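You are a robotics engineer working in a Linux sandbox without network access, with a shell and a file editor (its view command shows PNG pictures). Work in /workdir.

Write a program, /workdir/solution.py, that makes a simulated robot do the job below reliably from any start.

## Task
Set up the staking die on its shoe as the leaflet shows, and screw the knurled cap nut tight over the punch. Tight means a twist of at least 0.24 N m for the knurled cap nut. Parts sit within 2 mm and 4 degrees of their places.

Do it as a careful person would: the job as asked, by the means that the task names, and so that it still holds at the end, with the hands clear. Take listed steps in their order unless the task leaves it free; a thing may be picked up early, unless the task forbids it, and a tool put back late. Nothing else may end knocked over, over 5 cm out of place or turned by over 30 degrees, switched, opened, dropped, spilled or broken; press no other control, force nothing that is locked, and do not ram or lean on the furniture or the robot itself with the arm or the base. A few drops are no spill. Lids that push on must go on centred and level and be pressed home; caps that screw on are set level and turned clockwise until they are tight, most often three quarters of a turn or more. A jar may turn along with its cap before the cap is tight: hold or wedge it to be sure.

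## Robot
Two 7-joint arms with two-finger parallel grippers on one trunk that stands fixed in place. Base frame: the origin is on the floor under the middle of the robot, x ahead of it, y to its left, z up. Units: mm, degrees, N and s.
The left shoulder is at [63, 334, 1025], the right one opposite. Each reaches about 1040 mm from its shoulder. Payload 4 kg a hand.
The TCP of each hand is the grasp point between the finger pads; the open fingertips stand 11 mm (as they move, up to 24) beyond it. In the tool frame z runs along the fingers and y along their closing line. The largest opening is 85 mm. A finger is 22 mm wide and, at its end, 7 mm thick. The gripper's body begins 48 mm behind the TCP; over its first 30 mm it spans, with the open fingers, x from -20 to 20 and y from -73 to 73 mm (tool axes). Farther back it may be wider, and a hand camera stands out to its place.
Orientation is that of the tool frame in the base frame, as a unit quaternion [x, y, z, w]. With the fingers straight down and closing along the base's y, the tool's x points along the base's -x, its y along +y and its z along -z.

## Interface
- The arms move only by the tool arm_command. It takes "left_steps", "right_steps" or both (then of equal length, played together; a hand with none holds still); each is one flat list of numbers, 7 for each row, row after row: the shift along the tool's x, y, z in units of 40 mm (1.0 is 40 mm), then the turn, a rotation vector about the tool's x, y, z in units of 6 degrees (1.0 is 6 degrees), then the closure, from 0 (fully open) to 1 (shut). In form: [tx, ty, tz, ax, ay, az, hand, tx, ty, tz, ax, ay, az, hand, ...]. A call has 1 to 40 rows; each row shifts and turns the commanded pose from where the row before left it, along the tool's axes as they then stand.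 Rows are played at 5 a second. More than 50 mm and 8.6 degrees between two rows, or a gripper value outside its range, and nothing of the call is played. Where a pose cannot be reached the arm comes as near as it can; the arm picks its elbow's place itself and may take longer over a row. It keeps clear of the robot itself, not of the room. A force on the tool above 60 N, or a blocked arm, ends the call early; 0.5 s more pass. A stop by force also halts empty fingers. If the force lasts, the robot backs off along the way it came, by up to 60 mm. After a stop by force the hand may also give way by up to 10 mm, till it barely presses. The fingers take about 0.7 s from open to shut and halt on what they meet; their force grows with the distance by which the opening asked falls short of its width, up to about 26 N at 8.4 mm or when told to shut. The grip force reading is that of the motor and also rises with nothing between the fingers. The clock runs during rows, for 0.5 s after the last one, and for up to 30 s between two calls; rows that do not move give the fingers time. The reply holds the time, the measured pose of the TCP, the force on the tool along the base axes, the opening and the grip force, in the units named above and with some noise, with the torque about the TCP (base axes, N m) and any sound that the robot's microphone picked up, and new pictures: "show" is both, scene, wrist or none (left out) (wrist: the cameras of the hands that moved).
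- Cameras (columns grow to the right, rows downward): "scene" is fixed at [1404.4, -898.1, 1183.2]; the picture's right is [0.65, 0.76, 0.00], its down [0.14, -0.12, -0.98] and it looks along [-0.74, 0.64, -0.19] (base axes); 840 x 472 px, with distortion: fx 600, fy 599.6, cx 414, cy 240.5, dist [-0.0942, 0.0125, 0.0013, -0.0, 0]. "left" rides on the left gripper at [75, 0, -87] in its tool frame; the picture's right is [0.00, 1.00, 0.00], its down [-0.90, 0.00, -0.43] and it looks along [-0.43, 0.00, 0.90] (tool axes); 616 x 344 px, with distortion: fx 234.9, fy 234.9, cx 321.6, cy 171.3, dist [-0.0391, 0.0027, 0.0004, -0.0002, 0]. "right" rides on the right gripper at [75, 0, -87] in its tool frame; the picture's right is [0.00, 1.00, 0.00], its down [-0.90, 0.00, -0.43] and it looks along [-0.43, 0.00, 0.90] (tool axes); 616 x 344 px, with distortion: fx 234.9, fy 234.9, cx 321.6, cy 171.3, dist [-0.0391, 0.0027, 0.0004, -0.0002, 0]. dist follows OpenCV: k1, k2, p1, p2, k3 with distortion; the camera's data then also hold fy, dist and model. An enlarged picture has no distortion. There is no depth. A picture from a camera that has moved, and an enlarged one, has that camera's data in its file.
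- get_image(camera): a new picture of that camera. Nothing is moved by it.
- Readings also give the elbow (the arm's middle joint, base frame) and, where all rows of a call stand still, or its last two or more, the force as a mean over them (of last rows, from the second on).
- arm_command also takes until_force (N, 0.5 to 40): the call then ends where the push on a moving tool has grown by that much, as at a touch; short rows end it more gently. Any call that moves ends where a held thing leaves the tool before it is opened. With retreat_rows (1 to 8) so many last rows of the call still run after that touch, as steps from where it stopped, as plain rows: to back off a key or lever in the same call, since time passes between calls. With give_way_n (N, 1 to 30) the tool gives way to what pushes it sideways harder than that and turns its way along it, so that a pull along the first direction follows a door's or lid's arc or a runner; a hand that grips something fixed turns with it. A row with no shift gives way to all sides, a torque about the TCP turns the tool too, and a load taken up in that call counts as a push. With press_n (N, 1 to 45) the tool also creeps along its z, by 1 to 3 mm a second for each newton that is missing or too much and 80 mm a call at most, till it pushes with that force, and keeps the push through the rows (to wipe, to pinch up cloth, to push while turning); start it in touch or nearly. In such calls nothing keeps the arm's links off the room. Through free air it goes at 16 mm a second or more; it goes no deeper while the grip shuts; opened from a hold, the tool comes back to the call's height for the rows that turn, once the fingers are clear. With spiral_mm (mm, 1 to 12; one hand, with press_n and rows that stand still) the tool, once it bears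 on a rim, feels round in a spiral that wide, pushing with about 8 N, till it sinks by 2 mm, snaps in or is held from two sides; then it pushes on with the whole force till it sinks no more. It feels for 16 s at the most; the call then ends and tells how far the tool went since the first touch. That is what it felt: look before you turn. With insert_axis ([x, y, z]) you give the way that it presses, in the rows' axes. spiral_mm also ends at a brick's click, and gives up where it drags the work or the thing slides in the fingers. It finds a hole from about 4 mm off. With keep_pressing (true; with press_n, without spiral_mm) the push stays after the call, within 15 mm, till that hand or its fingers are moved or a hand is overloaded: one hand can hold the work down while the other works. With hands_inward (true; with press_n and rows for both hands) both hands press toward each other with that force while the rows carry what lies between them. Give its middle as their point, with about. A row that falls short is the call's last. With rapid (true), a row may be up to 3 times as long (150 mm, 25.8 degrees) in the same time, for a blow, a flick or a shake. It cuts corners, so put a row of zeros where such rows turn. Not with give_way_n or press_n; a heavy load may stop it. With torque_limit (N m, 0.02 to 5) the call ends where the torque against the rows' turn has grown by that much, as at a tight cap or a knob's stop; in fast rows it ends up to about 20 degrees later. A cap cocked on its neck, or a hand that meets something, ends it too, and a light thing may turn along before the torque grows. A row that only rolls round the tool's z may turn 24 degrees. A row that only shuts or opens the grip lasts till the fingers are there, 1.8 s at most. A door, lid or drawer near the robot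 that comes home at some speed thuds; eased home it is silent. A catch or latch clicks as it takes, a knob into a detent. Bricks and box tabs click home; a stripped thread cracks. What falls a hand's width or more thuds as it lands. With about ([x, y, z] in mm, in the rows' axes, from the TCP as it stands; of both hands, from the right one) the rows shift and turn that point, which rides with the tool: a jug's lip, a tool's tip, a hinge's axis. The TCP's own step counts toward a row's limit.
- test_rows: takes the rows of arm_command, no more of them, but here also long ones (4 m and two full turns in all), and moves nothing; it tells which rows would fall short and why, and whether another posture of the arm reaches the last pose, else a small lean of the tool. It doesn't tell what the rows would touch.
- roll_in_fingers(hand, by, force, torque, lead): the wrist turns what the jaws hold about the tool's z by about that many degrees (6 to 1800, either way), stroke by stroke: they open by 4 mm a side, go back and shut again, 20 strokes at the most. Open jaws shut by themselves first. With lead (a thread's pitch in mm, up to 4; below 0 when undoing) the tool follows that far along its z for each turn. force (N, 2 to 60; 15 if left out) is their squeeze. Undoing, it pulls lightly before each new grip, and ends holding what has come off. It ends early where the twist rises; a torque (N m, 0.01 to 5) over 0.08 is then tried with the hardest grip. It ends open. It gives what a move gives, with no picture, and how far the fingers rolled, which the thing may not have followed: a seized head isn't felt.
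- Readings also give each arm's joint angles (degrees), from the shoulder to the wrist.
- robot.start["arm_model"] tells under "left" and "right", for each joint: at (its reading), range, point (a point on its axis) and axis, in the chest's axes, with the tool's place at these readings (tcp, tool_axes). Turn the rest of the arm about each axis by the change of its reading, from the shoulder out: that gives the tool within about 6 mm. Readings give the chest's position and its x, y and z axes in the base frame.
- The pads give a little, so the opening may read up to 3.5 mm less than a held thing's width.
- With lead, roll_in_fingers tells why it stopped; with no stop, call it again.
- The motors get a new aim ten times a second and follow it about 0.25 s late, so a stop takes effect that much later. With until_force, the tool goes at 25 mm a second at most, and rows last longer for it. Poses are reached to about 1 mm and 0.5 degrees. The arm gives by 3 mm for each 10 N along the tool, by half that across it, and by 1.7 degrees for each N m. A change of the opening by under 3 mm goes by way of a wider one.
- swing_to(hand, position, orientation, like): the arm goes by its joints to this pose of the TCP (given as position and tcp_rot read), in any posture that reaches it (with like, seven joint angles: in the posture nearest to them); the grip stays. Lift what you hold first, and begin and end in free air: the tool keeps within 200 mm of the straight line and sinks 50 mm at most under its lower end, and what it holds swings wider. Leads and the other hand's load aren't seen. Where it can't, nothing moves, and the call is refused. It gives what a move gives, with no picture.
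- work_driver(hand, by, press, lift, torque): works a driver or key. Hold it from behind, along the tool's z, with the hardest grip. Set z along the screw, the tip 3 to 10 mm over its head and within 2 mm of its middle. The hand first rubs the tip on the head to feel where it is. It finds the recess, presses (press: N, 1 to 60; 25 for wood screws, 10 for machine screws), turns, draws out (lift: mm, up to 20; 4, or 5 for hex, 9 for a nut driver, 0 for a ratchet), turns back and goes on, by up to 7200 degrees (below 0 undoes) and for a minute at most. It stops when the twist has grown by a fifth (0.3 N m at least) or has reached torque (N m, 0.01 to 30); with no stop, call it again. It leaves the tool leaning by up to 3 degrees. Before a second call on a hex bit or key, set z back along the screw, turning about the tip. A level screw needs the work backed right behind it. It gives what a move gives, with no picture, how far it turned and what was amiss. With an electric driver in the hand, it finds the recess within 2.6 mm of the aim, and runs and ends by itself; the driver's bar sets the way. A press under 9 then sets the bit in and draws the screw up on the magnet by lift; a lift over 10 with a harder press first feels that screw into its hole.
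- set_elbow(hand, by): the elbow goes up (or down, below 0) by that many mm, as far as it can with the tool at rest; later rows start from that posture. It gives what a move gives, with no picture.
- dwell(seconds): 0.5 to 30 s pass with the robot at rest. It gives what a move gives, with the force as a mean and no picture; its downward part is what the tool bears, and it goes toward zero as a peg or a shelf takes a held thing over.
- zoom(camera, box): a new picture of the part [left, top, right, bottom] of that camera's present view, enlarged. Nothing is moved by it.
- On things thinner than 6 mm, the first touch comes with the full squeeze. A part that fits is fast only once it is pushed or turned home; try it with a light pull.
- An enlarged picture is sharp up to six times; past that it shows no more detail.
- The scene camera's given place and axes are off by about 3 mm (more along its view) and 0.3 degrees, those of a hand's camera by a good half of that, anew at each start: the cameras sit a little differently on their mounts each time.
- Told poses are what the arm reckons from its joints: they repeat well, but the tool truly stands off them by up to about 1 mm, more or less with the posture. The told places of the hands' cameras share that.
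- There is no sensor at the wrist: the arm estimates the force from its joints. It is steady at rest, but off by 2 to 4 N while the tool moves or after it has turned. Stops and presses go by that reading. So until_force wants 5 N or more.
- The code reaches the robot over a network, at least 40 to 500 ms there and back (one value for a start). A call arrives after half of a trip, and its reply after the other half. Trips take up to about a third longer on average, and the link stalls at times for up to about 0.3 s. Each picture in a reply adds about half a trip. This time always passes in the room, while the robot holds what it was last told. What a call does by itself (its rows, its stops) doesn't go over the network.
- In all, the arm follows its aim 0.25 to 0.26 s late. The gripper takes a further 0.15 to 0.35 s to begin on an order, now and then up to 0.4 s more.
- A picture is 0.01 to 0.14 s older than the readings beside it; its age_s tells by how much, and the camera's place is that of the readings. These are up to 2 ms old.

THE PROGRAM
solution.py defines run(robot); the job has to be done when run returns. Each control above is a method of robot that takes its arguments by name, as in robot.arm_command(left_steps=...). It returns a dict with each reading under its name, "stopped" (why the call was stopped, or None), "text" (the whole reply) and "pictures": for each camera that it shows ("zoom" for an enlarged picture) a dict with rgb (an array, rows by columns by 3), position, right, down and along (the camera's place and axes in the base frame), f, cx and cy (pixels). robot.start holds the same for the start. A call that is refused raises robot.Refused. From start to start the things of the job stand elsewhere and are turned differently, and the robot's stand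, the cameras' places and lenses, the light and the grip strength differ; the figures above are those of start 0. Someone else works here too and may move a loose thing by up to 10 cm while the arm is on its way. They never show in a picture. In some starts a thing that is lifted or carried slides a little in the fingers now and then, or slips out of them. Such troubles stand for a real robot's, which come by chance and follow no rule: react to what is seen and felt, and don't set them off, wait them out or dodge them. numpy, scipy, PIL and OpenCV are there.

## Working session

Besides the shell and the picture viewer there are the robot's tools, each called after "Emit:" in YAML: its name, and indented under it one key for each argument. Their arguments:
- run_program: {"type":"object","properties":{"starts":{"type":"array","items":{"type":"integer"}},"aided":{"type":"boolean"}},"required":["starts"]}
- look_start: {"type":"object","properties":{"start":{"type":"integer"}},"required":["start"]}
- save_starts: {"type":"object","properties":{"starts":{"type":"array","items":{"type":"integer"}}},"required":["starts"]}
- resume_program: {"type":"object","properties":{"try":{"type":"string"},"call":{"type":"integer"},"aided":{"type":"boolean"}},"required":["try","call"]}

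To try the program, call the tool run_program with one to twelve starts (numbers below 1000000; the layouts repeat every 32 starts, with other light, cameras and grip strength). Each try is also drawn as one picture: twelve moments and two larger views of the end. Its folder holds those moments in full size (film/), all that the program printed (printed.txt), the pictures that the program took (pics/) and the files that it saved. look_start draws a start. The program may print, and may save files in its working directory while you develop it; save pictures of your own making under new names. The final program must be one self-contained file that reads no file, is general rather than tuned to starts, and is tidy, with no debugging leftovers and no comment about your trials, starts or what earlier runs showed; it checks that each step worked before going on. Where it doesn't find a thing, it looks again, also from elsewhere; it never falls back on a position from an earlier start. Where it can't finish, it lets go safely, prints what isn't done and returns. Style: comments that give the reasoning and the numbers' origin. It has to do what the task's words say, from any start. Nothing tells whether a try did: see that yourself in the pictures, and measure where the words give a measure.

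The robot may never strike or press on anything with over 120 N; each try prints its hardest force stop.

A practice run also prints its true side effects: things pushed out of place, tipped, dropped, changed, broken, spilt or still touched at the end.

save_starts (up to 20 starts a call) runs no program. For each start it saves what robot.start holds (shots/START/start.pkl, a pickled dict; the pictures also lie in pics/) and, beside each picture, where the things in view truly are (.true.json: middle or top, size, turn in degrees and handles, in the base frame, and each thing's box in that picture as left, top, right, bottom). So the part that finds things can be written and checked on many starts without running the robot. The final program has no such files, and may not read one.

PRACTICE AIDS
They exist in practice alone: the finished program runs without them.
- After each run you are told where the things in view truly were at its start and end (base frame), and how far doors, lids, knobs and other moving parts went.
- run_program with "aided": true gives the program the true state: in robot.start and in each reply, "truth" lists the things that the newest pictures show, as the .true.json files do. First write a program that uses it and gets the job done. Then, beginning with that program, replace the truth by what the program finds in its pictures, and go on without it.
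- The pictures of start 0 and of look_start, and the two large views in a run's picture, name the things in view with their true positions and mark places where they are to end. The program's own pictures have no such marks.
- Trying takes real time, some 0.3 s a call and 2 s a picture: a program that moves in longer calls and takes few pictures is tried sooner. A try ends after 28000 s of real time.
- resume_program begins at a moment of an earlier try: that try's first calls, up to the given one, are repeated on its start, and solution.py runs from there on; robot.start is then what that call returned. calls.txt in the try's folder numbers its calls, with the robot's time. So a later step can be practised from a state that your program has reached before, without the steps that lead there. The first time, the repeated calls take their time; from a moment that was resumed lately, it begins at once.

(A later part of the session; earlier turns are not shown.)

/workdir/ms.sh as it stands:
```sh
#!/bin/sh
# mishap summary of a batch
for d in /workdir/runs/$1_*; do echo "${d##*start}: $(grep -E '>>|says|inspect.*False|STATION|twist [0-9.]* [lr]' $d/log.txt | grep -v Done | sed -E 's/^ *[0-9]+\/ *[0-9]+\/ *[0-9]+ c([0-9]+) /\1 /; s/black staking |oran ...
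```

```bash
cd /workdir && ./ms.sh 040 && cat src/30_pictures.py src/40_search.py src/45_bench.py
```

```text
429: 138 collar: slip;461 twist 0.37 left [26.0];
430: 3x 233 no punch;350 nut: slip;523 twist 0.41 left [27.0];
431: 430 twist 0.54 right [29.0];
434: 434 twist 0.50 left [26.0];
435: 235 ST;464 twist 0.45 left [31.0];
436: 243 punch: slip;454 twist 0.45 left [26.0];
438: 106 nest: it was hemmed in and has been pushed aside;116 no nest;138 nest: slip;148 no nest;207 collar: nohold;216 no collar;305 plate: slip;552 twist 0.51 left [28.0];
439: 424 twist 0.32 right [25.0];
440: 436 twist 0.34 left [26.0];
441: 435 twist 0.53 right [26.0];
442: 73   says ['heard: thud'];73 bush: slip;90 ST;2x 341 nut: slip;540 twist 0.49 left [24.0];
443: 434 twist 0.55 right [34.0];
# ---------------------------------------------------------------------------
# Pictures, and fitting a shape's edges to theirs
# ---------------------------------------------------------------------------

def told_pose(picture):
    axes = np.column_stack([picture["right"], picture["down"], picture["along"]])
    return pose(Rotation.from_matrix(axes).as_matrix(), picture["position"])


class Mount:
    """How a camera truly sits, seen from its told pose."""

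    def __init__(self):
        self.error = np.eye(4)


class View:
    """An enlarged (so undistorted) picture: its edges to a fraction of a pixel, and its classes of colour."""

    def __init__(self, picture, mount, covers=np.zeros((0, 4))):
        self.rgb, self.f = picture["rgb"], picture["f"]
        self.centre = np.array([picture["cx"], picture["cy"]])
        self.size = np.array(self.rgb.shape[1::-1])
        self.told, self.mount = told_pose(picture), mount
        self.covers = covers  # the fingers, as balls
        smooth = cv2.GaussianBlur(self.rgb.astype(np.float32), (0, 0), 0.9)
        self.find_edges(smooth)
        self.class_colours(smooth)

    def find_edges(self, smooth):
        gy, gx = np.gradient(smooth, axis=(0, 1))
        xx, xy, yy = (gx * gx).sum(2), (gx * gy).sum(2), (gy * gy).sum(2)
        slope = np.sqrt((xx + yy + np.hypot(xx - yy, 2 * xy)) / 2)
        grain = max(np.quantile(slope, 0.35), 0.3)  # most of any picture is flat
        v, u = np.nonzero(slope > 2.7 * grain)
        way = np.arctan2(2 * xy[v, u], xx[v, u] - yy[v, u]) / 2
        normal, here = np.column_stack([np.cos(way), np.sin(way)]), slope[v, u]
        back, on = (ndimage.map_coordinates(slope, [v + s * normal[:, 1], u + s * normal[:, 0]], order=1, cval=1e9)
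                    for s in (-1, 1))
        crest = (here > back) & (here >= on)
        offset = (on - back)[crest] / (4 * here - 2 * back - 2 * on)[crest]
        self.normals = normal[crest]
        self.edgels = np.column_stack([u, v])[crest] + offset[:, None] * self.normals
        self.strengths = 1 - 2.2 * grain / here[crest]
        self.strong = np.flatnonzero(self.strengths > 0.55)

    def class_colours(self, smooth):
        """The bench's hue lies near 147 degrees, the collars' near 3, the nest's near 18 and the brass's near 45."""
        hue, saturation, value = cv2.split(cv2.cvtColor(smooth, cv2.COLOR_RGB2HSV))
        hue, vivid = (hue + 20) % 360 - 20, saturation * value / (value + 15)  # noise tints the darkest pixels
        classes = {"green": (hue > 95) & (hue < 180) & (vivid > 0.14), "red": (hue < 12) & (vivid > 0.3),
                   "orange": (hue < 32) & (vivid > 0.3), "brass": (hue <= 95) & (vivid > 0.27),
                   "other": vivid > 0.35, "bleached": value > 240, "grey": value > 90}
        self.tints = np.select(list(classes.values()), [TINTS.index(name) for name in classes]).astype(np.uint8)

    @cached_property
    def gaps(self):
        """For eight directions, every pixel's distance (in quarter pixels) from a strong edge that runs that way."""
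        blank = np.ones((8, *self.size[::-1]), np.uint8)
        u, v = np.round(self.edgels[self.strong]).astype(int).T
        way = np.floor(heading(self.normals[self.strong]) / 22.5).astype(int) + 4
        blank[way % 8, v, u] = blank[(way + 1) % 8, v, u] = 0
        return np.array([np.minimum(4 * cv2.distanceTransform(b, cv2.DIST_L2, 3), 255) for b in blank], np.uint8)

    @property
    def camera(self):
        return self.told @ self.mount.error

    @property
    def eye(self):
        return self.camera[:3, 3]

    def project(self, points):
        local = (points - self.eye) @ self.camera[:3, :3]
        return self.centre + self.f * local[..., :2] / np.maximum(local[..., 2:], 1)

    def rays(self, pixels):
        flat = (pixels - self.centre) / self.f
        return np.concatenate([flat, np.ones_like(flat[..., :1])], -1) @ self.camera[:3, :3].T

    def inside(self, pixels):
        return np.all((pixels > 2) & (pixels < self.size - 3), -1)

    def tints_at(self, points):
        """The class of colour in which each point shows, and whether it is in the picture at all."""
        pixels = self.project(points)
        index = np.clip(pixels + 0.5, 0, self.size - 1).astype(int)
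        return self.tints[index[..., 1], index[..., 0]], self.inside(pixels)

    def frames(self, centres, radius):
        """Which balls of this radius reach into the picture."""
        depth = (centres - self.eye) @ self.camera[:3, 2]
        beyond = (np.abs(self.project(centres) - self.size / 2) - self.size / 2).max(-1)
        return (depth > 30) & (beyond * depth < radius * self.f)

    def sees(self, points, others=()):
        """Which points are in the picture, hidden neither by the fingers nor by the other things."""
        balls = self.covers[:, :3] - self.eye
        along = unit(points - self.eye) @ balls.T
        touched = (along ** 2 > (balls ** 2).sum(1) - self.covers[:, 3] ** 2) & (along > 0)
        covered = (touched & (along < np.linalg.norm(points - self.eye, axis=1)[:, None])).any(1)
        seen = self.inside(self.project(points)) & ~covered
        for thing in others:
            seen[seen] = ~thing.hides(points[seen], self.eye)
        return seen

    def edges_of(self, shape, T, others=()):
        edges = shape.edges(carry(inverse(T), self.eye[None])[0])
        return edges[self.sees(carry(T, edges[:, :3]), others)]

    def explained(self, thing, within):
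        """Which edgels lie within so many mm of a thing's edges."""
        reach = (within + thing.shape.step / 2) * self.f / np.linalg.norm(thing.centre - self.eye)
        pixels = self.project(carry(thing.pose, self.edges_of(thing.shape, thing.pose)[:, :3]))
        return cKDTree(pixels).query(self.edgels, distance_upper_bound=reach)[0] < reach

    def likeness(self, shape, T, blur):
        """For many poses at once: how much of the shape's sketch lies within `blur` mm of an edge, and in view."""
        centres = shape.centre(T)
        sketch = shape.sketch(((self.eye - centres)[:, None] @ T[:, :3, :3])[:, 0])
        local = (inverse(self.camera) @ T).astype(np.float32)
        (x, y, z), (dx, dy, dz) = (np.moveaxis(local[:, :3, :3] @ np.swapaxes(part, 1, 2), 1, 0)
                                   for part in (sketch[..., :3], sketch[..., 3:]))
        z = np.maximum(z + local[:, 2, 3:], 1)
        x, y = (x + local[:, 0, 3:]) / z, (y + local[:, 1, 3:]) / z
        way = (np.arctan2(dy - y * dz, dx - x * dz) * (8 / np.pi) + 8.5).astype(int) % 8
        u, v = ((a * self.f + float(c + 0.5)).astype(int) for a, c in zip((x, y), self.centre))
        inside = (u > 2) & (v > 2) & (u < self.size[0] - 3) & (v < self.size[1] - 3)
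        gap = self.gaps[way, v * inside, u * inside] / (4 * np.maximum(float(blur * self.f) / z, 1.2))
        tints, shown = self.tints_at(carry(T, shape.filling))
        colour = ((shape.tints[tints] * shown).sum(1) + 0.5) / (shown.sum(1) + 1)
        return (np.maximum(1 - gap ** 2 / 4, 0) ** 2 * inside).mean(1) * colour, inside.mean(1)

    def match(self, edges, T, step, reach):
        """Pair each edgel within reach (mm) with the nearest model edge that runs its way.

        Metal shows only some of its edges at a time. Going from the picture to
        the model, the missing ones pull at nothing. Gives, for each pair, the
        model point, the gap in mm, the direction in space that closes it, and
        the mm of edge that the pair stands for.
        """
        points = carry(T, edges[:, :3])
        pixels = self.project(points)
        along = unit(self.project(points + 0.1 * edges[:, 3:6] @ T[:3, :3].T) - pixels)
        across = along[:, ::-1] * [-1, 1]
        scale = self.f / np.maximum((points - self.eye) @ self.camera[:3, 2], 1)
        far = np.median(scale) * (reach + step)
        near = np.flatnonzero(np.all((self.edgels > pixels.min(0) - far) & (self.edgels < pixels.max(0) + far), 1))
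        tree = cKDTree(pixels)
        near = near[tree.query(self.edgels[near], distance_upper_bound=1.5 * far)[1] < len(pixels)]
        _, index = tree.query(self.edgels[near], 6)
        gap = (self.edgels[near, None] - pixels[index]) / scale[index, None]
        off, slid = (gap * across[index]).sum(2), np.abs((gap * along[index]).sum(2))
        askew = np.abs((self.normals[near, None] * along[index]).sum(2))
        cost = np.where((askew < 0.42) & (slid < 0.75 * step + 0.3 * reach), np.abs(off) + 0.2 * slid, np.inf)
        good = np.flatnonzero(cost.min(1) < reach + 0.1 * step)
        best = cost[good].argmin(1)
        index, off, askew = index[good, best], off[good, best], askew[good, best]
        n = across[index]
        way = np.column_stack([n, -(n * (pixels[index] - self.centre)).sum(1) / self.f]) @ self.camera[:3, :3].T
        weight = self.strengths[near[good]] * (1 - (askew / 0.45) ** 2) / scale[index]
        return index, off, way, weight

    def bears_out(self, shape, T, edges, others):
        """For each of these edges of the shape, from 0 to 1: how well it shows, on a thing of the right colour."""
        blur = max(0.3, np.linalg.norm(shape.centre(T) - self.eye) / self.f)
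        index, off, _, weight = self.match(edges, T, shape.step, 2.5 * blur)
        borne = np.bincount(index, weight * np.exp(-0.5 * (off / blur) ** 2), len(edges)) / (0.7 * shape.step)
        filling = carry(T, shape.filling)
        colour = np.append(shape.tints[self.tints_at(filling)[0]][self.sees(filling, others)], 0.8).mean()
        return colour * np.minimum(ndimage.uniform_filter1d(borne, 3), 1)


# share: of the shape's edges, how much shows. merit: mm of edge explained, less a little for each one missing.
Sighting = namedtuple("Sighting", "pose share merit")
LEVEL = (0.05, 0.05, 20, 20, 20, 20)  # leeway of a thing that stands flat


def fit(shape, T, views, others=(), within=2.0, slack=0.3, leeway=(20,) * 6, axes=np.eye(3), mounts=(),
        size_known=0.4):
    """Refine a pose that is right to about `within` mm, and with it the given camera mounts.

    `leeway` is how far the pose may be off: in degrees about and in mm along
    the given axes. Each view gets a shift of its own: `slack` mm across it,
    and along it as much as makes the shape look `size_known` mm larger or
    smaller, so that depth comes from where the views cross.
    """
    def weights(frame, spreads):
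        return frame @ np.diag(np.asarray(spreads, float) ** -2) @ frame.T

    ranges = [np.linalg.norm(shape.centre(T) - view.eye) for view in views]
    # A hand's camera is told to about 1.7 mm and 0.17 degrees.
    prior = block_diag(weights(axes, leeway[:3]), weights(axes, leeway[3:]),
                       *[weights(pointing(shape.centre(T) - view.eye)[:3, :3],
                                 (slack, slack, slack + size_known * far / shape.size.max()))
                         for view, far in zip(views, ranges)],
                       *[weights(np.eye(6), [0.17] * 3 + [1.7] * 3) for _ in mounts])
    total, first_mount = np.zeros(len(prior)), 6 + 3 * len(views)
    shifts = total[6:first_mount].reshape(-1, 3)
    for level, width in enumerate(np.geomspace(within, 0.12, 6)):
        if level in (0, 3):
            edges = [view.edges_of(shape, T, others) for view in views]
            useful = [i for i in range(len(views)) if len(edges[i]) >= 12]
        for _ in range(3):
            middle = shape.centre(T)
            H, g = prior.copy(), -prior @ total
            for i in useful:
                view, own = views[i], np.r_[0:6, 6 + 3 * i:9 + 3 * i]
                blur = max(width, 0.7 * ranges[i] / view.f)
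                index, off, way, weight = view.match(edges[i], shift(shifts[i]) @ T, shape.step, 2.5 * blur)
                points = carry(T, edges[i][index, :3])
                J = np.hstack([np.radians(np.cross(points - middle, way)), way, way])
                if view.mount in mounts:
                    own = np.r_[own, first_mount + 6 * mounts.index(view.mount) + np.arange(6)]
                    back = -view.camera[:3, :3]
                    J = np.hstack([J, np.radians(np.cross(points - view.eye, way)) @ back, way @ back])
                weight = weight * np.exp(-0.5 * (off / blur) ** 2) / (0.1 + 4 * blur ** 2)
                H[np.ix_(own, own)] += J.T @ (J * weight[:, None])
                g[own] += J.T @ (weight * off)
            step = np.linalg.solve(H, g)
            total += step
            T = shift(middle + step[3:6]) @ turn(step[:3]) @ shift(-middle) @ T
            for mount, by in zip(mounts, step[first_mount:].reshape(-1, 6)):
                mount.error = mount.error @ shift(by[3:]) @ turn(by[:3])
    borne = np.concatenate([[]] + [views[i].bears_out(shape, shift(shifts[i]) @ T, edges[i], others) for i in useful])
    return Sighting(T, borne.sum() / (len(borne) + 0.15 * len(shape.rims)), shape.step * (borne - 0.15).sum())


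# ---------------------------------------------------------------------------
# Finding things
# ---------------------------------------------------------------------------

def likeness(shape, T, views, blur):
    """Share of the shape's edges that the views bear out, for many poses; one that is barely in view gets less."""
    found, shown = np.zeros(len(T)), np.full(len(T), 0.4)
    centres = shape.centre(T)
    for view in views:
        framed = view.frames(centres, shape.size.max() / 3)
        if framed.any():
            here = view.likeness(shape, T[framed], blur)
            found[framed] += here[0]
            shown[framed] += here[1]
    return found / shown


def guess_from_edges(shape, clues, floor, count):
    """Poses that lay a random edge of the shape on a random clue (a line of sight and the plane of its edge).

    That leaves the way it rests and its height to chance: flat on the bench
    for half of them, the others propped up on something.
    """
    eye, ray, plane = np.split(clues[RANDOM.integers(len(clues), size=count)], 3, 1)
    propped = shape.loose * RANDOM.choice([0, 1, 3], count, p=[0.5, 0.35, 0.15])
    T = turn(RANDOM.normal(0, 9, (count, 3)), propped) @ shape.rests[RANDOM.integers(len(shape.rests), size=count)]
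    edge = shape.sketch(T[:, 2, :3])[np.arange(count), RANDOM.integers(shape.sketches.shape[1], size=count)]
    along = (T[:, :3, :3] @ edge[:, 3:, None])[..., 0]
    slant = -plane[:, 2] * along[:, 2] / (np.hypot(*plane[:, :2].T) * np.hypot(*along[:, :2].T) + 1e-9)
    aside = RANDOM.choice([-1, 1], count) * np.degrees(np.arccos(np.clip(slant, -1, 1)))
    T = turn(Z, heading(plane) - heading(along) + aside) @ T
    point = (T[:, :3, :3] @ edge[:, :3, None])[..., 0]
    height = RANDOM.normal(floor, 0.5 if shape.loose else 6, count) + propped ** 1.5 * RANDOM.uniform(0, 16, count)
    height += point[:, 2] - shape.lowest(T)
    T[:, :3, 3] = eye + ray * ((height - eye[:, 2]) / ray[:, 2])[:, None] - point
    return T


def jiggle(shape, T, by):
    """Random poses near these, moved by about `by` mm at the shape's ends; what stands fixed stays level."""
    centres = shape.centre(T)
    step = RANDOM.normal(0, by, (len(T), 6)) * (RANDOM.random((len(T), 6)) < 0.6)
    step *= 1 if shape.loose else [0, 0, 1, 1, 1, 0.5]
    return shift(centres + step[:, 3:]) @ turn(step[:, :3], np.degrees(2.5 / shape.size.max())) @ shift(-centres) @ T


def turned_over(shape, T):
    """Guesses round a pose that are turned over or end for end: such poses look much alike."""
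    flips = turn(np.vstack([np.zeros(3), np.eye(3)]) if shape.loose else np.array([0 * Z, Z]), 180)
    if shape.round:
        flips = np.concatenate([flips, turn(turn(Z, np.arange(0, 360, 30))[:, :3, 0], 90)])
    poses = T @ shift(shape.middle) @ flips @ shift(-shape.middle)
    return jiggle(shape, poses[RANDOM.integers(len(poses), size=2000)], 3.0)


def alike(shape, T, other):
    """Which poses are much the same as the other one."""
    near = np.linalg.norm(shape.centre(T) - shape.centre(other), axis=-1) < 0.2 * shape.size.max()
    return near & (angle(T[..., :3, 2], other[:3, 2]) < 25) & (shape.loose | (T[..., :3, 0] @ other[:3, 0] > 0))


def climb(shape, T, views):
    """Let the likeliest guesses settle on the edges, ever fewer of them ever more finely; gives the distinct best."""
    blurs = np.geomspace(1.5 + shape.size.max() / 60, 0.7 + shape.size.max() / 300, 8)
    score = likeness(shape, T, views, blurs[0])
    for blur, count in zip(blurs, (500, 250, 120, 60, 30, 16, 10, 8)):
        order, kept = np.argsort(-score), []
        while count <= 60 and len(order) and len(kept) < count:
            kept.append(order[0])
            order = order[~alike(shape, T[order], T[order[0]])]
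        T = T[kept or order[:count]]
        for _ in range(1 if count > 120 else 3):
            brood = np.repeat(T, 6 if count > 60 else 20, 0)
            brood = np.concatenate([T[:, None], jiggle(shape, brood, 0.7 * blur).reshape(len(T), -1, 4, 4)], 1)
            score = likeness(shape, brood.reshape(-1, 4, 4), views, blur).reshape(len(T), -1)
            T, score = brood[np.arange(len(T)), score.argmax(1)], score.max(1)
    order = np.argsort(-score)
    return T[order], score[order]


def bench_height(views):
    """The height at which the views agree best on where the bench's green ends."""
    def discord(z):
        points = grid(np.arange(200, 1000, 7), np.arange(-450, 450, 7), [z])
        tints, shown = np.array([view.tints_at(points) for view in views]).transpose(1, 0, 2)
        green, shown = (shown * (tints == GREEN)).sum(0, dtype=float), shown.sum(0, dtype=float)
        return ((green * (shown - green)).sum() + 50) / ((green * (shown - 1)).sum() + 1)
    return min(min(np.arange(560, 960, 20), key=discord) + np.arange(-14, 15, 2), key=discord)


def clues_in(view, floor, things):
    """Eye, line of sight and plane of each strong edge near the bench's green that none of the things explains."""
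    green = cv2.erode((view.tints == GREEN).astype(np.uint8), np.ones((5, 5)))
    away = cv2.distanceTransform(1 - green, cv2.DIST_L2, 3) * (view.eye[2] - floor) / view.f
    near = ((away < 120) | (view.size[0] * (view.eye[2] - floor) / view.f < 300)).astype(np.uint8)
    claimed = np.zeros(len(view.edgels), bool)
    for thing in things:
        if thing.shape is LEAFLET:  # its drawings would pass for parts
            outline = cv2.convexHull(view.project(carry(thing.pose, LEAFLET.corners)).astype(np.int32))
            cv2.polylines(cv2.fillConvexPoly(near, outline, 0), [outline], True, 0, 12)
        elif view.frames(thing.centre, thing.shape.size.max() / 2):
            claimed |= view.explained(thing, 1.2)
    at, normals = view.edgels[view.strong], view.normals[view.strong]
    rays, ahead = view.rays(at), view.rays(at + normals[:, ::-1] * [-1, 1])
    keep = (near[tuple(at.astype(int).T[::-1])] > 0) & ~claimed[view.strong] & (rays[:, 2] < -0.1)
    return np.hstack([0 * rays + view.eye, rays, unit(np.cross(rays, ahead))])[keep]


class Bench:
    """What is known of the bench and of all that stands on it."""

    CELL, CORNER, CELLS = 4, np.array([60, -600]), (290, 320)  # a map of all that the hands can reach

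    def __init__(self, level):
        self.level, self.things = level, []
        self.cells = grid(*map(np.arange, self.CELLS)) * self.CELL + self.CORNER
        self.bare, self.strange = np.zeros((2, len(self.cells)), bool)
        self.inland = np.zeros(self.CELLS)  # mm from the bench's edge
        self.clutter = []  # (height, map of distances) of things that have no model
        self.lost_at = {}  # by shape: where a missing part was seen last
        self.walls = []  # (normal, offset)
        self.tried = []  # grasps so far: a part that is still there after one is better taken another way

    def others(self, *skip):
        return [thing for thing in self.things if thing not in skip]

    def lose(self, thing):
        self.things.remove(thing)
        self.lost_at.setdefault(thing.shape, thing.centre)

    def read(self, chart, points):
        index = np.clip((points[..., :2] - self.CORNER) / self.CELL + 0.5, 0, np.subtract(self.CELLS, 1)).astype(int)
        return chart[index[..., 0], index[..., 1]]

    def room(self, balls, skip=()):
        """For sets of balls (..., n, 4): how far each set stays from everything, up to 25 mm."""
        flat = balls.reshape(-1, 4)
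        points, radii = flat[:, :3], flat[:, 3]
        above = points[:, 2] - self.level
        gap = np.min([above] + [offset - points @ normal for normal, offset in self.walls], 0)
        for height, distances in self.clutter:
            gap = np.minimum(gap, np.hypot(self.read(distances, points), np.maximum(above - height, 0)))
        gap -= radii
        for thing in self.others(*skip):
            corners = carry(thing.pose, thing.shape.corners)
            near = np.flatnonzero(points[:, 2] - radii < corners[:, 2].max() + 25)
            gap[near] = np.minimum(gap[near], thing.room(flat[near]))
        return np.minimum(gap.reshape(balls.shape[:-1]).min(-1), 25)

    def clearing(self, part):
        """A map of how far the bench is bare round each spot, but for this part."""
        free = ndimage.binary_closing((self.bare & ~self.strange).reshape(self.CELLS), np.ones((2, 2))).ravel()
        for thing in self.others(part):
            free[free] = thing.room(as_balls(as_balls(self.cells[free], self.level + 8))) > 4
        return ndimage.distance_transform_edt(free.reshape(self.CELLS)) * self.CELL

    def chart(self, views):
        """Note where the views show bare bench, and where something that no known thing explains."""
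        points = as_balls(self.cells, self.level)
        bare, strange = np.zeros_like(self.bare), np.zeros_like(self.bare)
        for view in views:
            tints, shown = view.tints_at(points)
            bare |= shown & (tints == GREEN)
        self.bare |= ndimage.binary_opening(bare.reshape(self.CELLS), iterations=3).ravel()
        outline = cv2.convexHull(np.argwhere(self.bare.reshape(self.CELLS))[:, ::-1].astype(np.int32))
        top = cv2.fillConvexPoly(np.zeros(self.CELLS, np.uint8), outline, 1)
        self.inland = ndimage.distance_transform_edt(np.pad(top, 1))[1:-1, 1:-1] * self.CELL
        doubtful = (self.inland.ravel() > 15) & ~bare
        for thing in self.things:
            doubtful[doubtful] = thing.room(as_balls(points[doubtful])) > 10
        for view in views:
            strange[doubtful] |= view.sees(points[doubtful], self.things)
        self.strange = (self.strange & doubtful) | strange
        blobs, _ = ndimage.label(ndimage.binary_opening(self.strange.reshape(self.CELLS), np.ones((4, 4))))
        areas = np.bincount(blobs.ravel())[blobs] * (blobs > 0) * self.CELL ** 2
        # A small thing is taken for as tall as a collar, one larger than a rack for as tall as the leaflet.
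        self.clutter = [(height, ndimage.distance_transform_edt(areas <= least) * self.CELL)
                        for least, height in ((0, 42), (35000, 270)) if areas.max() > least]

    def find(self, shape, views, near, radius, skip=(), hint=None):
        """The best sighting of a shape within a radius of a point. `skip` are things that may have moved.

        The search is random, so it goes on till a good sighting has stood for two more rounds.
        """
        others = self.others(*skip)

        def possible(T, give):
            filling = as_balls(carry(T, shape.filling[:8]))
            good = np.linalg.norm((shape.centre(T) - near)[:, :2], axis=1) < radius
            good &= shape.lowest(T) > self.level - give - (3 if shape.loose else 25)
            for thing in others:
                good &= thing.shape is not shape or ~alike(shape, T, thing.pose)
                good[good] = thing.room(filling[good].reshape(-1, 4)).reshape(-1, 8).mean(1) > -give
            good[good] = self.room(carry_balls(T[good], shape.balls[::8]), skip) < 20  # nothing floats
            return good

        def refine(T):
            framing = [view for view in views if view.frames(shape.centre(T), shape.size.max() / 3)]
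            return fit(shape, T, framing, others, 1 + shape.step / 2, 0.8, (20,) * 6 if shape.loose else LEVEL)

        clues = np.vstack([clues_in(view, self.level, others) for view in views])
        aside = np.linalg.norm(np.cross(near - clues[:, :3], unit(clues[:, 3:6])), axis=1)
        clues = clues[aside < radius + shape.size.max() / 2]
        best = Sighting(None, 0.0, -1e9) if hint is None else refine(hint)
        sightings, stood = [best], 0
        for _ in range(7 if len(clues) > 10 else 0):
            guesses = guess_from_edges(shape, clues, self.level, min(4000 + 2 * len(clues), 16000))
            if best.share > 0 and stood == 0:
                guesses = turned_over(shape, best.pose)
            guesses = guesses[possible(guesses, 3)]
            if len(guesses):
                poses, scores = climb(shape, guesses, views)
                scores *= possible(poses, 1)
                sightings += map(refine, poses[scores > 0.7 * scores.max()][:4 if shape.loose else 2])
            clearest, before = max(sighting.share for sighting in sightings), best
            best = max((s for s in sightings if s.share >= 0.75 * clearest), key=lambda s: s.merit)
            stood = 0 if best.merit > 1.1 * before.merit + 5 else stood + 1
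            if stood >= 2 and best.share > 0.85 * shape.usual:
                break
        return best
```

```bash
cd /workdir && cat src/50_kinematics.py src/60_arm.py src/70_grasps.py
```

```text
# ---------------------------------------------------------------------------
# Arm kinematics
# ---------------------------------------------------------------------------

class Kinematics:
    """One arm, from the joint axes that robot.start tells."""

    def __init__(self, start, side):
        model = start["arm_model"][side]
        chest = pose(np.array(start["chest axes"]).T, start["chest position"])
        self.low, self.high = np.array(model["range"]).T
        self.points = carry(chest, np.array(model["point"]))
        self.axes = unit(np.array(model["axis"]) @ chest[:3, :3].T)
        self.tool = chest @ pose(Rotation.from_matrix(np.array(model["tool_axes"]).T).as_matrix(), model["tcp"])
        # Wound back to all joints at zero the arm stands straight up, with
        # its joints about z, y, z, y, z, y, z.
        self.tool, self.points, self.axes = (a[0] for a in self.forward(-np.array([model["at"]])))
        self.sense = np.sign(self.axes.sum(1))
        self.shoulder = np.append(self.points[0, :2], self.points[1, 2])
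        self.lengths = np.diff([*self.points[[1, 3, 5], 2], self.tool[2, 3]])

    def forward(self, q):
        """Tool poses, joint places and joint axes for postures q (n, 7)."""
        T = np.tile(np.eye(4), (len(q), 1, 1))
        points, axes = [], []
        for point, axis, by in zip(self.points, self.axes, q.T):
            points.append(T[:, :3, :3] @ point + T[:, :3, 3])
            axes.append(T[:, :3, :3] @ axis)
            T = T @ shift(point) @ turn(axis, by) @ shift(-point)
        return T @ self.tool, np.stack(points, 1), np.stack(axes, 1)

    def follow(self, q, goals):
        """The postures nearest to q that reach the goals; out of range where none does."""
        for _ in range(9):
            T, points, axes = self.forward(q)
            twist = Rotation.from_matrix(goals[:, :3, :3] @ np.swapaxes(T[:, :3, :3], 1, 2)).as_rotvec()
            error = np.hstack([(goals[:, :3, 3] - T[:, :3, 3]) / 300, twist])  # 300 mm count as a radian
            there = np.linalg.norm(error, axis=1, keepdims=True) < 0.002
            if there.all():
                break
            J = np.concatenate([np.cross(axes, T[:, None, :3, 3] - points) / 300, axes], 2)
            step = J @ np.linalg.solve(np.swapaxes(J, 1, 2) @ J + 1e-3 * np.eye(6), error[..., None])
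            q = q + np.clip(np.degrees(step[..., 0]), -20, 20)
        return np.where(there, q, 999.0)

    def trace(self, posture, path):
        """The postures that rows go through on a path: bit by bit, the robot turns its joints as little as it can."""
        postures = [posture]
        for goals in np.split(path, range(3, len(path), 3)):
            postures += list(self.follow(np.tile(postures[-1], (len(goals), 1)), goals))
            if self.room(postures[-1]) < 0:
                break
        return np.array(postures[1:])

    def solve(self, goals, swivel):
        """Elbow-up postures for the goals, the elbow swung aside by swivel degrees.

        This is the closed form for a ball shoulder and wrist. The real joints
        are offset by a few mm; follow() takes that out.
        """
        upper, fore, hand = self.lengths
        reach = goals[:, :3, 3] - hand * goals[:, :3, 2] - self.shoulder
        far = np.clip(np.linalg.norm(reach, axis=1), 200, upper + fore - 2)
        way = unit(reach)
        up = unit(Z - way * way[:, 2:])
        up = (turn(way, np.broadcast_to(swivel, len(way)))[:, :3, :3] @ up[..., None])[..., 0]
        lift = np.arccos((upper ** 2 + far ** 2 - fore ** 2) / (2 * upper * far))[:, None]
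        bend = np.degrees(np.arccos((far ** 2 - upper ** 2 - fore ** 2) / (2 * upper * fore)))
        along, hinge = way * np.cos(lift) + up * np.sin(lift), np.cross(up, way)
        at_elbow = np.stack([np.cross(hinge, along), hinge, along], 2)
        at_wrist = np.swapaxes(at_elbow @ turn(Y, bend)[:, :3, :3], 1, 2) @ goals[:, :3, :3] @ self.tool[:3, :3].T
        q = np.column_stack([*self.ball_joint(at_elbow), bend, *self.ball_joint(at_wrist)])
        leans_back = np.abs(q[:, 2]) > 90  # the shoulder gets there without turning about
        q[leans_back, :3] = (q[leans_back, :3] * [1, -1, 1] + [0, 180, 0]) % 360 - 180
        return q * self.sense

    @staticmethod
    def ball_joint(R):
        return heading(R[:, :, 2]), angle(R[:, :, 2], Z), heading(R[:, 2] * [-1, 1, 1])

    def room(self, q):
        """Degrees left to the nearest joint end, a stretched elbow or a straight wrist."""
        return np.minimum(np.minimum(q - self.low, self.high - q).min(-1), np.minimum(q[..., 3] - 12, q[..., 5] - 12))

    def balls(self, q):
        """The arm from the middle of its upper half to the wrist, as balls; it is up to 65 mm in radius."""
        joints = self.forward(q)[1]
        shoulder, elbow, wrist = (joints[:, None, i] for i in (1, 3, 5))
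        upper, fore = np.split(np.arange(3, 13)[:, None] / 6, [4])
        return as_balls(np.hstack([shoulder + upper * (elbow - shoulder), elbow + (fore - 1) * (wrist - elbow)]), 80.0)


# ---------------------------------------------------------------------------
# Moving an arm
# ---------------------------------------------------------------------------

class Mishap(Exception):
    """A step went wrong in a way that a new look and a new try may mend."""


class NoWay(Mishap):
    """An arm can't get to a pose; another pose may do."""


class Stuck(Exception):
    """The job can't go on."""


LENS = shift([75, 0, -87])  # the hand camera's place in the tool frame
CAMERA = LENS @ turn(Y, -25.5) @ turn(Z, 90)
SIGHT = LENS @ turn(Y, -14)  # its z runs through the part of the picture that the fingers leave free
TRUNK = np.vstack([grid([0], [0], np.arange(760, 1700, 60), [50]), grid([63], [-334, 334], range(780, 1021, 80), [60])])


class Arm:
    """One arm with its hand and camera."""

    def __init__(self, robot, side, bench):
        self.robot, self.side, self.bench = robot, side, bench
        self.kinematics, self.mount = Kinematics(robot.start, side), Mount()
        self.outward = np.sign(self.kinematics.shoulder[1])
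        self.other = None
        self.closure = 0.0
        self.load = None  # a Thing in the fingers
        self.held, self.span = None, None  # its pose in the tool frame, and its width between the pads
        # The idle hand waits in front of its shoulder, higher than the other's wrist at work.
        self.rest = shift([320, 370 * self.outward, 1210]) @ turn(Y, -20) @ turn(X, 180)
        self.resting = np.vstack([self.kinematics.balls(self.kinematics.solve(self.rest[None], 0))[0],
                                  carry_balls(self.rest, hand_balls(85)[PAD_BALLS::3])])
        self.note(robot.start)
        # Until the room has been seen, the arm goes hardly further out than it stands at the start.
        balls = self.balls(self.joints[None])[0]
        bench.walls.append((self.outward * Y, max((self.outward * balls[:, 1] + balls[:, 3]).max() + 20, 475)))

    def note(self, reply):
        def reading(name):
            return np.array(reply[f"{self.side}_{name}"], float)

        self.pose = pose(Rotation.from_quat(reading("tcp_rot")).as_matrix(), reading("position"))
        self.joints, self.width = reading("joint angles"), reading("grip_width")
        self.force, self.moment, self.still = reading("force"), reading("moment"), False

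    def call(self, control, **arguments):
        try:
            return control(**arguments)
        except self.robot.Refused as refusal:
            raise NoWay(f"the robot refused: {refusal}") from refusal

    def move(self, control, **arguments):
        """Make a move and take in the reply. True if it ended at a touch that was asked for."""
        width, reply = self.width, self.call(control, **arguments)
        self.note(reply)
        why = reply["stopped"] or ""
        if self.load:
            self.load.pose = self.pose @ self.held
            if "left the tool" in why or self.width < 0.5 * width:
                self.bench.lose(self.load)
                self.load = None
                raise Mishap("it slipped out of the fingers")
        if why and "asked" not in why:
            raise Mishap(why)
        return bool(why)

    def play(self, poses, **options):
        """Go through the poses, one row each. True if a touch ended it."""
        for first in range(0, len(poses), 40):
            path = np.concatenate([[self.pose], poses[first:first + 40]])
            steps = inverse(path[:-1]) @ path[1:]
            twists = Rotation.from_matrix(steps[:, :3, :3]).as_rotvec(degrees=True)
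            rows = np.column_stack([steps[:, :3, 3] / 40, twists / 6, np.full(len(steps), self.closure)])
            if self.move(self.robot.arm_command, **{f"{self.side}_steps": rows.ravel().tolist()}, **options):
                return True
        return False

    def line(self, goal, mm=35.0, **options):
        return self.play(between(self.pose, goal, mm), **options)

    def creep(self, goal, mm=3.0, force=10):
        """Feel the way to a pose; gives how far short it ends.

        The force is only an estimate and now and then tells of a touch where
        there is none, so a touch counts once a second go gets no further.
        """
        short = np.inf
        for _ in range(6):
            touched = self.line(goal, mm, until_force=force)
            before, short = short, apart(self.pose, goal)
            if not touched or short < 1.5 or short > before - 1 or self.force @ unit((self.pose - goal)[:3, 3]) > force:
                break
        return short

    def grip(self, width):
        self.closure = float(np.clip(1 - width / 85, 0, 1))
        self.play([self.pose] * 2)

    def pinch(self, width):
        """Shut the fingers; True if they halt on something that wide. The pads give by up to 3.5 mm."""
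        self.grip(0)
        return -4 < self.width - width < 2.5

    def zoom(self, box):
        if not self.still:  # after a move the arm goes on settling by 2 or 3 mm
            self.move(self.robot.dwell, seconds=0.5)
            self.still = True
        picture = self.call(self.robot.zoom, camera=self.side, box=[float(edge) for edge in box])["pictures"]["zoom"]
        fingers = finger_balls(self.width, fingertip(self.width)) + [0, 0, 0, 0.7]
        return View(picture, self.mount, carry_balls(self.pose, fingers))

    def picture(self, points, margin):
        """An enlarged view of the points with a margin (mm) round them."""
        lens = self.robot.start["pictures"][self.side]
        size = np.array(lens["rgb"].shape[1::-1])
        local = carry(inverse(self.pose @ CAMERA), points)
        depth = np.maximum(local[:, 2:], 30)
        flat = np.vstack([(local[:, :2] - margin) / depth, (local[:, :2] + margin) / depth])
        pixels = np.clip(flat * lens["f"] + [lens["cx"], lens["cy"]], 0, size)
        half = size * max((np.ptp(pixels, axis=0) / size).max(), 1 / 6) / 2
        middle = np.clip((pixels.min(0) + pixels.max(0)) / 2, half, size - half)
        return self.zoom([*(middle - half), *(middle + half)])

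    def take(self, part, span):
        """Note that the fingers hold a part. The pads have centred it and turned its faces flat to them."""
        held = inverse(self.pose) @ part.pose
        across = held[1, :3]  # the closing line, in the part's frame
        square = across * [1, 1, 0] if part.shape.round and abs(across[2]) < 0.5 else np.round(across)
        pinch = shift(fingertip(span) * Z)
        self.held = pinch @ pointing(Y, held[:3, :3] @ square) @ inverse(pinch) @ held
        self.load, self.span = part, span

    def balls(self, q):
        load = [carry_balls(self.held, self.load.shape.balls)] if self.load else []
        hand = carry_balls(self.kinematics.forward(q)[0], np.vstack([hand_balls(self.width), *load]))
        return np.hstack([hand, self.kinematics.balls(q)])

    def room(self, q):
        """For each posture: how far arm, hand and load stay from the room and from the rest of the robot."""
        if self.kinematics.room(q).min() < 0:
            return np.full(len(q), -np.inf)
        balls = self.balls(q)
        robot = np.vstack([TRUNK, self.other.balls(self.other.joints[None])[0, PAD_BALLS::2]])
        return np.minimum(self.bench.room(balls, [self.load]), least_gap(balls[:, PAD_BALLS:], robot) - 10)

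    def can_reach(self, goal):
        return self.room(self.kinematics.trace(self.joints, goal[None]))[0] > 0

    def stances(self, poses, *then):
        """The best posture for each pose from which the poses in `then` are reached too, and its cost."""
        swivels = np.tile([0, 18, -18, 36, -36], len(poses))
        q = self.kinematics.solve(np.repeat(poses, 5, 0), swivels)
        spare = self.kinematics.room(q)
        for goals in then:
            reached = self.kinematics.solve(np.repeat(goals, 5, 0), swivels)
            spare = np.minimum(spare, self.kinematics.room(reached)) * (np.abs(reached - q).max(1) < 60)
        good = spare > 5
        balls = np.hstack([self.kinematics.balls(q[good]) + [0, 0, 0, 12],
                           carry_balls(np.repeat(poses, 5, 0)[good], BODY_BALLS[-11:])])
        robot = np.vstack([TRUNK + [0, 0, 0, 20], self.other.resting])
        good[good] = (self.bench.room(balls[:, :10]) > 15) & (least_gap(balls, robot) > 15)
        cost = np.where(good, (swivels / 60) ** 2 + (np.maximum(35 - spare, 0) / 25) ** 2, np.inf).reshape(-1, 5)
        return q.reshape(-1, 5, 7)[np.arange(len(poses)), cost.argmin(1)], cost.min(1)

    def travel(self, goal, posture=None):
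        """Go to a pose through free air: up no more than needed, across, and down."""
        posture = self.kinematics.trace(self.stances(goal[None])[0][0] if posture is None else posture, goal[None])[0]
        for tried in range(5):
            corners, route = self.route(goal, posture, [0, 10, 15, 20, 25, 30][min(tried, 2):])
            if route:
                self.arrive(corners[1])
                if all(map(self.swing, route)):
                    self.arrive(goal)
            else:
                self.play(np.concatenate([between(A, B, 35) for A, B in zip(corners, corners[1:])]))
            if apart(self.pose, goal) < 8 and np.linalg.norm(turn_vector(self.pose, goal)) < 4:
                return
        raise NoWay(f"the {self.side} arm does not get there")

    def route(self, goal, posture, detours):
        """The corners of a clear way, and the postures to swing through if rows can't go straight across.

        A detour is a random posture in between, off the direct way by about so many degrees in each joint.
        """
        kinematics, start = self.kinematics, self.pose
        ends = [(start, self.joints), (goal, posture)]
        margins = [min(self.room(q[None])[0] - 1.5, 10) for _, q in ends]
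        heights = min(start[2, 3], goal[2, 3]) + np.array([0, 25, 50, 75, 100, 130, 170, 220, 280, 350])
        for detour, height, inward in grid(detours, heights, [0, 0.8, 2]):
            tops, legs = [], []
            for T, q in ends:
                home = unit((kinematics.shoulder - T[:3, 3]) * [1, 1, 0])
                tops.append(shift(max(height - T[2, 3], 0) * (Z + inward * home)) @ T)
                legs.append(kinematics.trace(q, between(T, tops[-1], 15)))
            if any(self.room(leg).min() <= margin for leg, margin in zip(legs, margins)):
                continue
            first, last = legs[0][-1], legs[1][-1]
            if np.abs(last - first).max() < 70:  # on longer ways, rows take the elbow where they like
                straight = kinematics.trace(first, between(*tops, 15, 5))
                if np.abs(straight[-1] - last).max() < 8 and self.room(straight).min() > min(margins):
                    return [start, *tops, goal], []
            route = [first, RANDOM.normal((first + last) / 2, detour), last] if detour else [first, last]
            if all(map(self.can_swing, route, route[1:])):
                return [start, *tops, goal], route[1:]
        raise NoWay(f"the {self.side} arm found no clear way")

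    def arrive(self, goal):
        if apart(self.pose, goal) > 2:
            self.line(goal)

    def can_swing(self, first, last):
        """A swing turns all joints evenly, provided that the tool neither sags nor strays far on the way."""
        postures = np.linspace(first, last, 30)
        way = self.kinematics.forward(postures)[0][:, :3, 3]
        sag, stray = min(way[[0, -1], 2]) - way[:, 2].min(), way - np.linspace(way[0], way[-1], 30)
        return sag < 40 and np.linalg.norm(stray, axis=1).max() < 190 and self.room(postures).min() > 18

    def swing(self, posture):
        """Go to a posture by the joints; if that is refused, in shorter swings along the same way."""
        goal = self.kinematics.forward(posture[None])[0][0]
        try:
            self.move(self.robot.swing_to, hand=self.side, position=goal[:3, 3].tolist(), like=posture.tolist(),
                      orientation=Rotation.from_matrix(goal[:3, :3]).as_quat().tolist())
        except NoWay:
            way = posture - self.joints
            return np.abs(way).max() > 30 and self.swing(posture - way / 2) and self.swing(posture)
        return True

    @property
    def parked(self):
        return apart(self.pose, self.rest) < 20

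    def park(self):
        if not self.parked:
            self.travel(self.rest)


# ---------------------------------------------------------------------------
# Choosing grasps
# ---------------------------------------------------------------------------

# For each way to hold a shape: the tool's pose in the shape's frame, the width between the pads, and a cost.
Grips = namedtuple("Grips", "poses widths costs")


def pinches(shape, width, frame, half, cost=0.0, leans=np.arange(-180, 180, 7.5)):
    """All ways to pinch a shape by one pair of faces; they cost more as the pads cover less.

    `frame` lies midway between the faces with its y along the closing line,
    and `half` is half their size along its x and z.
    """
    tip = fingertip(width)
    lean, depth, aside = grid(leans, [1, 2.5, 4, 6, 9, 12], [0, -6, 6] if shape.round else [0]).T
    tools = turn(Y, lean + 180) @ shift(np.outer(aside, X) + np.outer(depth - tip, Z))
    face = carry(inverse(tools), grid(np.linspace(-1, 1, 9) * half[0], [0], np.linspace(-1, 1, 9) * half[1]))
    covered = ((np.abs(face[..., 0]) < 11.5) & (face[..., 2] < tip)).mean(1)
    hand = carry_balls(frame @ tools, np.vstack([hand_balls(width)[PAD_BALLS:], hand_balls(width, 2)[:PAD_BALLS]]))
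    good = (covered > 0.5) & ((shape.distance(hand[..., :3], holes=False) - hand[..., 3]).min(1) > 1)
    costs = cost + 8 * (1 - covered) ** 2 + depth / 100 + np.abs(aside) / 8
    return Grips((frame @ tools)[good], np.full(good.sum(), width), costs[good])


def by_the_ends(shape, cost):
    return pinches(shape, shape.size[2], shift(shape.middle) @ turn(X, 90), (5, 5), cost, leans=[0])


# At a lean near 35 degrees the punch's head would hide its point from the hand's camera.
PUNCH_LEANS = np.r_[-180:20:7.5, 52.5:180:7.5]
# Off its middle, a plate's weight turns it in the fingers; hence the costs.
GRIPS = {shape: Grips(*map(np.concatenate, zip(*ways))) for shape, ways in {
    BUSH: [pinches(BUSH, 28, shift([0, 0, 17.5]), (5, 5.5)), by_the_ends(BUSH, 2)],
    NEST: [pinches(NEST, 56, shift([x, 0, 5]), (11, 5), abs(x) / 10) for x in (0, -15, 15, -30, 30)]
    + [pinches(NEST, 10, shift([0, 21, 5]) @ turn(X, -90), (11, 6), 3)],
    COLLAR: [pinches(COLLAR, 28, shift([0, 0, z]), (5, 10)) for z in (28, 20)] + [by_the_ends(COLLAR, 2)],
    PLATE: [pinches(PLATE, 52, shift([x, 0, 7]), (11, 7), abs(x) / 10) for x in (0, -20, 20, -35, 35, -50, 50)]
    + [pinches(PLATE, 14, shift([x, 16, 7]) @ turn(X, -90), (11, 9), 4) for x in (-32, 32)]
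    + [pinches(PLATE, 23.6, shift([0, 0, 21]) @ turn(Z, yaw), (5, 7), 4) for yaw in (0, 90)],
    PUNCH: [pinches(PUNCH, 18, shift([0, 0, 57]), (4, 5), 0, PUNCH_LEANS),
            pinches(PUNCH, 10, shift([0, 0, 37]), (4, 10), 1, PUNCH_LEANS), by_the_ends(PUNCH, 5)],
    NUT: [pinches(NUT, NUT_WIDTH, shift([0, 0, 15]), (6, 8)), by_the_ends(NUT, 2)],
}.items()}
LEAST_GAP = 3.5  # between an open finger and the part
LIFT = 30  # how far a part is lifted before it is carried, and lowered on to the bench


def twins(shape, T):
    """The poses in which the shape looks and fits as in T; for a round one, the first has its y level."""
    if not shape.round:
        return T @ turn(Z, [0, 180])
    turned = T @ turn(Z, heading(T[2, :3]) + np.arange(0, 360, 15))
    return np.concatenate([turned, turned @ shift(2 * shape.middle) @ turn(X, 180)]) if shape is COLLAR else turned


def backed_off(tools):
    """Where the hand stands before it reaches in and after it has let go."""
    return tools @ shift([0, 0, -45])


class Site:
    """A pose at which a part is picked up or put down, and what that costs by (arm, grip, twin).

    The costs start as lower bounds, and are worked out for the promising grips only.
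    """

    def __init__(self, arms, part, T, rise=LIFT, grips=None):
        self.arms, self.bench, self.part, self.pose, self.rise = arms, arms[0].bench, part, T, rise
        self.grips = grips or GRIPS[part.shape]
        self.tools = twins(part.shape, T) @ self.grips.poses[:, None]
        widths, which = np.unique(self.grips.widths, return_inverse=True)
        self.hands = np.array([hand_balls(width, LEAST_GAP) for width in widths])[which]
        lowest = (self.hands @ np.swapaxes(as_balls(self.tools[..., 2, :3], -1), 1, 2)).min(1) + self.tools[..., 2, 3]
        lean = angle(self.tools[..., :3, 2], -Z)
        # A punch that is put into its hole by a level hand shows its point and the hole to the camera.
        liked = 70 if part.shape is PUNCH and rise > LIFT else 0
        bound = np.where((lowest > self.bench.level + 1) & (lean < 93), ((lean - liked) / 45) ** 2, np.inf)
        for tried in self.bench.tried:
            gaps = np.linalg.norm((self.tools - tried)[..., :3, :], axis=-2)
            unlike = gaps[..., 3] / 15 + 3 * gaps[..., 2] + 3 * np.abs(self.tools[..., :3, 1] @ tried[:3, 0])
            bound += 8 * np.exp(-unlike ** 2)
        self.costs = np.stack([bound] * len(arms))
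        self.postures = np.zeros((*self.costs.shape, 7))
        self.known = np.zeros(len(bound), bool)

    def work_out(self, chosen):
        """The hand must be clear and within reach there, back along its fingers, and on its way up."""
        chosen = chosen[~self.known[chosen]]
        self.known[chosen] = True
        index, twin = np.nonzero(np.isfinite(self.costs[0, chosen]))
        grip = chosen[index]
        tools, room = self.tools[grip, twin], np.full(len(grip), np.inf)
        for up, back in ((0, 0), (0, 12), (0, 28), (0, 45), (0.15, 0), (0.4, 0), (0.7, 0), (1, 0)):
            good = room > 1
            moved = shift(up * self.rise * Z) @ tools[good] @ shift(-back * Z)
            hands = carry_balls(moved, self.hands[grip[good]])
            room[good] = np.minimum(room[good], self.bench.room(hands, [self.part]))
        good = room > 1
        self.costs[:, grip, twin] += np.where(good, 2.5 / np.maximum(room, 1) ** 1.5, np.inf)
        grip, twin, tools = grip[good], twin[good], tools[good]
        for i, arm in enumerate(self.arms if len(tools) else []):
            self.postures[i, grip, twin], strain = arm.stances(tools, backed_off(tools), shift(self.rise * Z) @ tools)
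            self.costs[i, grip, twin] += strain


Move = namedtuple("Move", "cost arm width tool posture", defaults=[None] * 4)


def best_move(pick, put, limit=np.inf):
    """The cheapest grasp that serves at both sites, if it costs less than the limit."""
    while True:
        totals = pick.grips.costs + pick.costs.min(2) + put.costs.min(2)
        order = np.argsort(totals.min(0))[:np.sum(totals.min(0) < limit)]
        if not len(order):
            return Move(np.inf)
        unknown = ~(pick.known & put.known)[order]
        if not unknown[0]:
            break
        batch = order[unknown][:30]
        pick.work_out(batch)
        put.work_out(batch[np.isfinite(pick.costs[:, batch]).any((0, 2))])
    grip = order[0]
    arm = totals[:, grip].argmin()
    way = np.abs(pick.postures[arm, grip, :, None] - put.postures[arm, grip]).max(2)
    twin = (pick.costs[arm, grip, :, None] + put.costs[arm, grip] + way / 250).min(1).argmin()
    return Move(totals[arm, grip], pick.arms[arm], pick.grips.widths[grip], pick.tools[grip, twin],
                pick.postures[arm, grip, twin])
```

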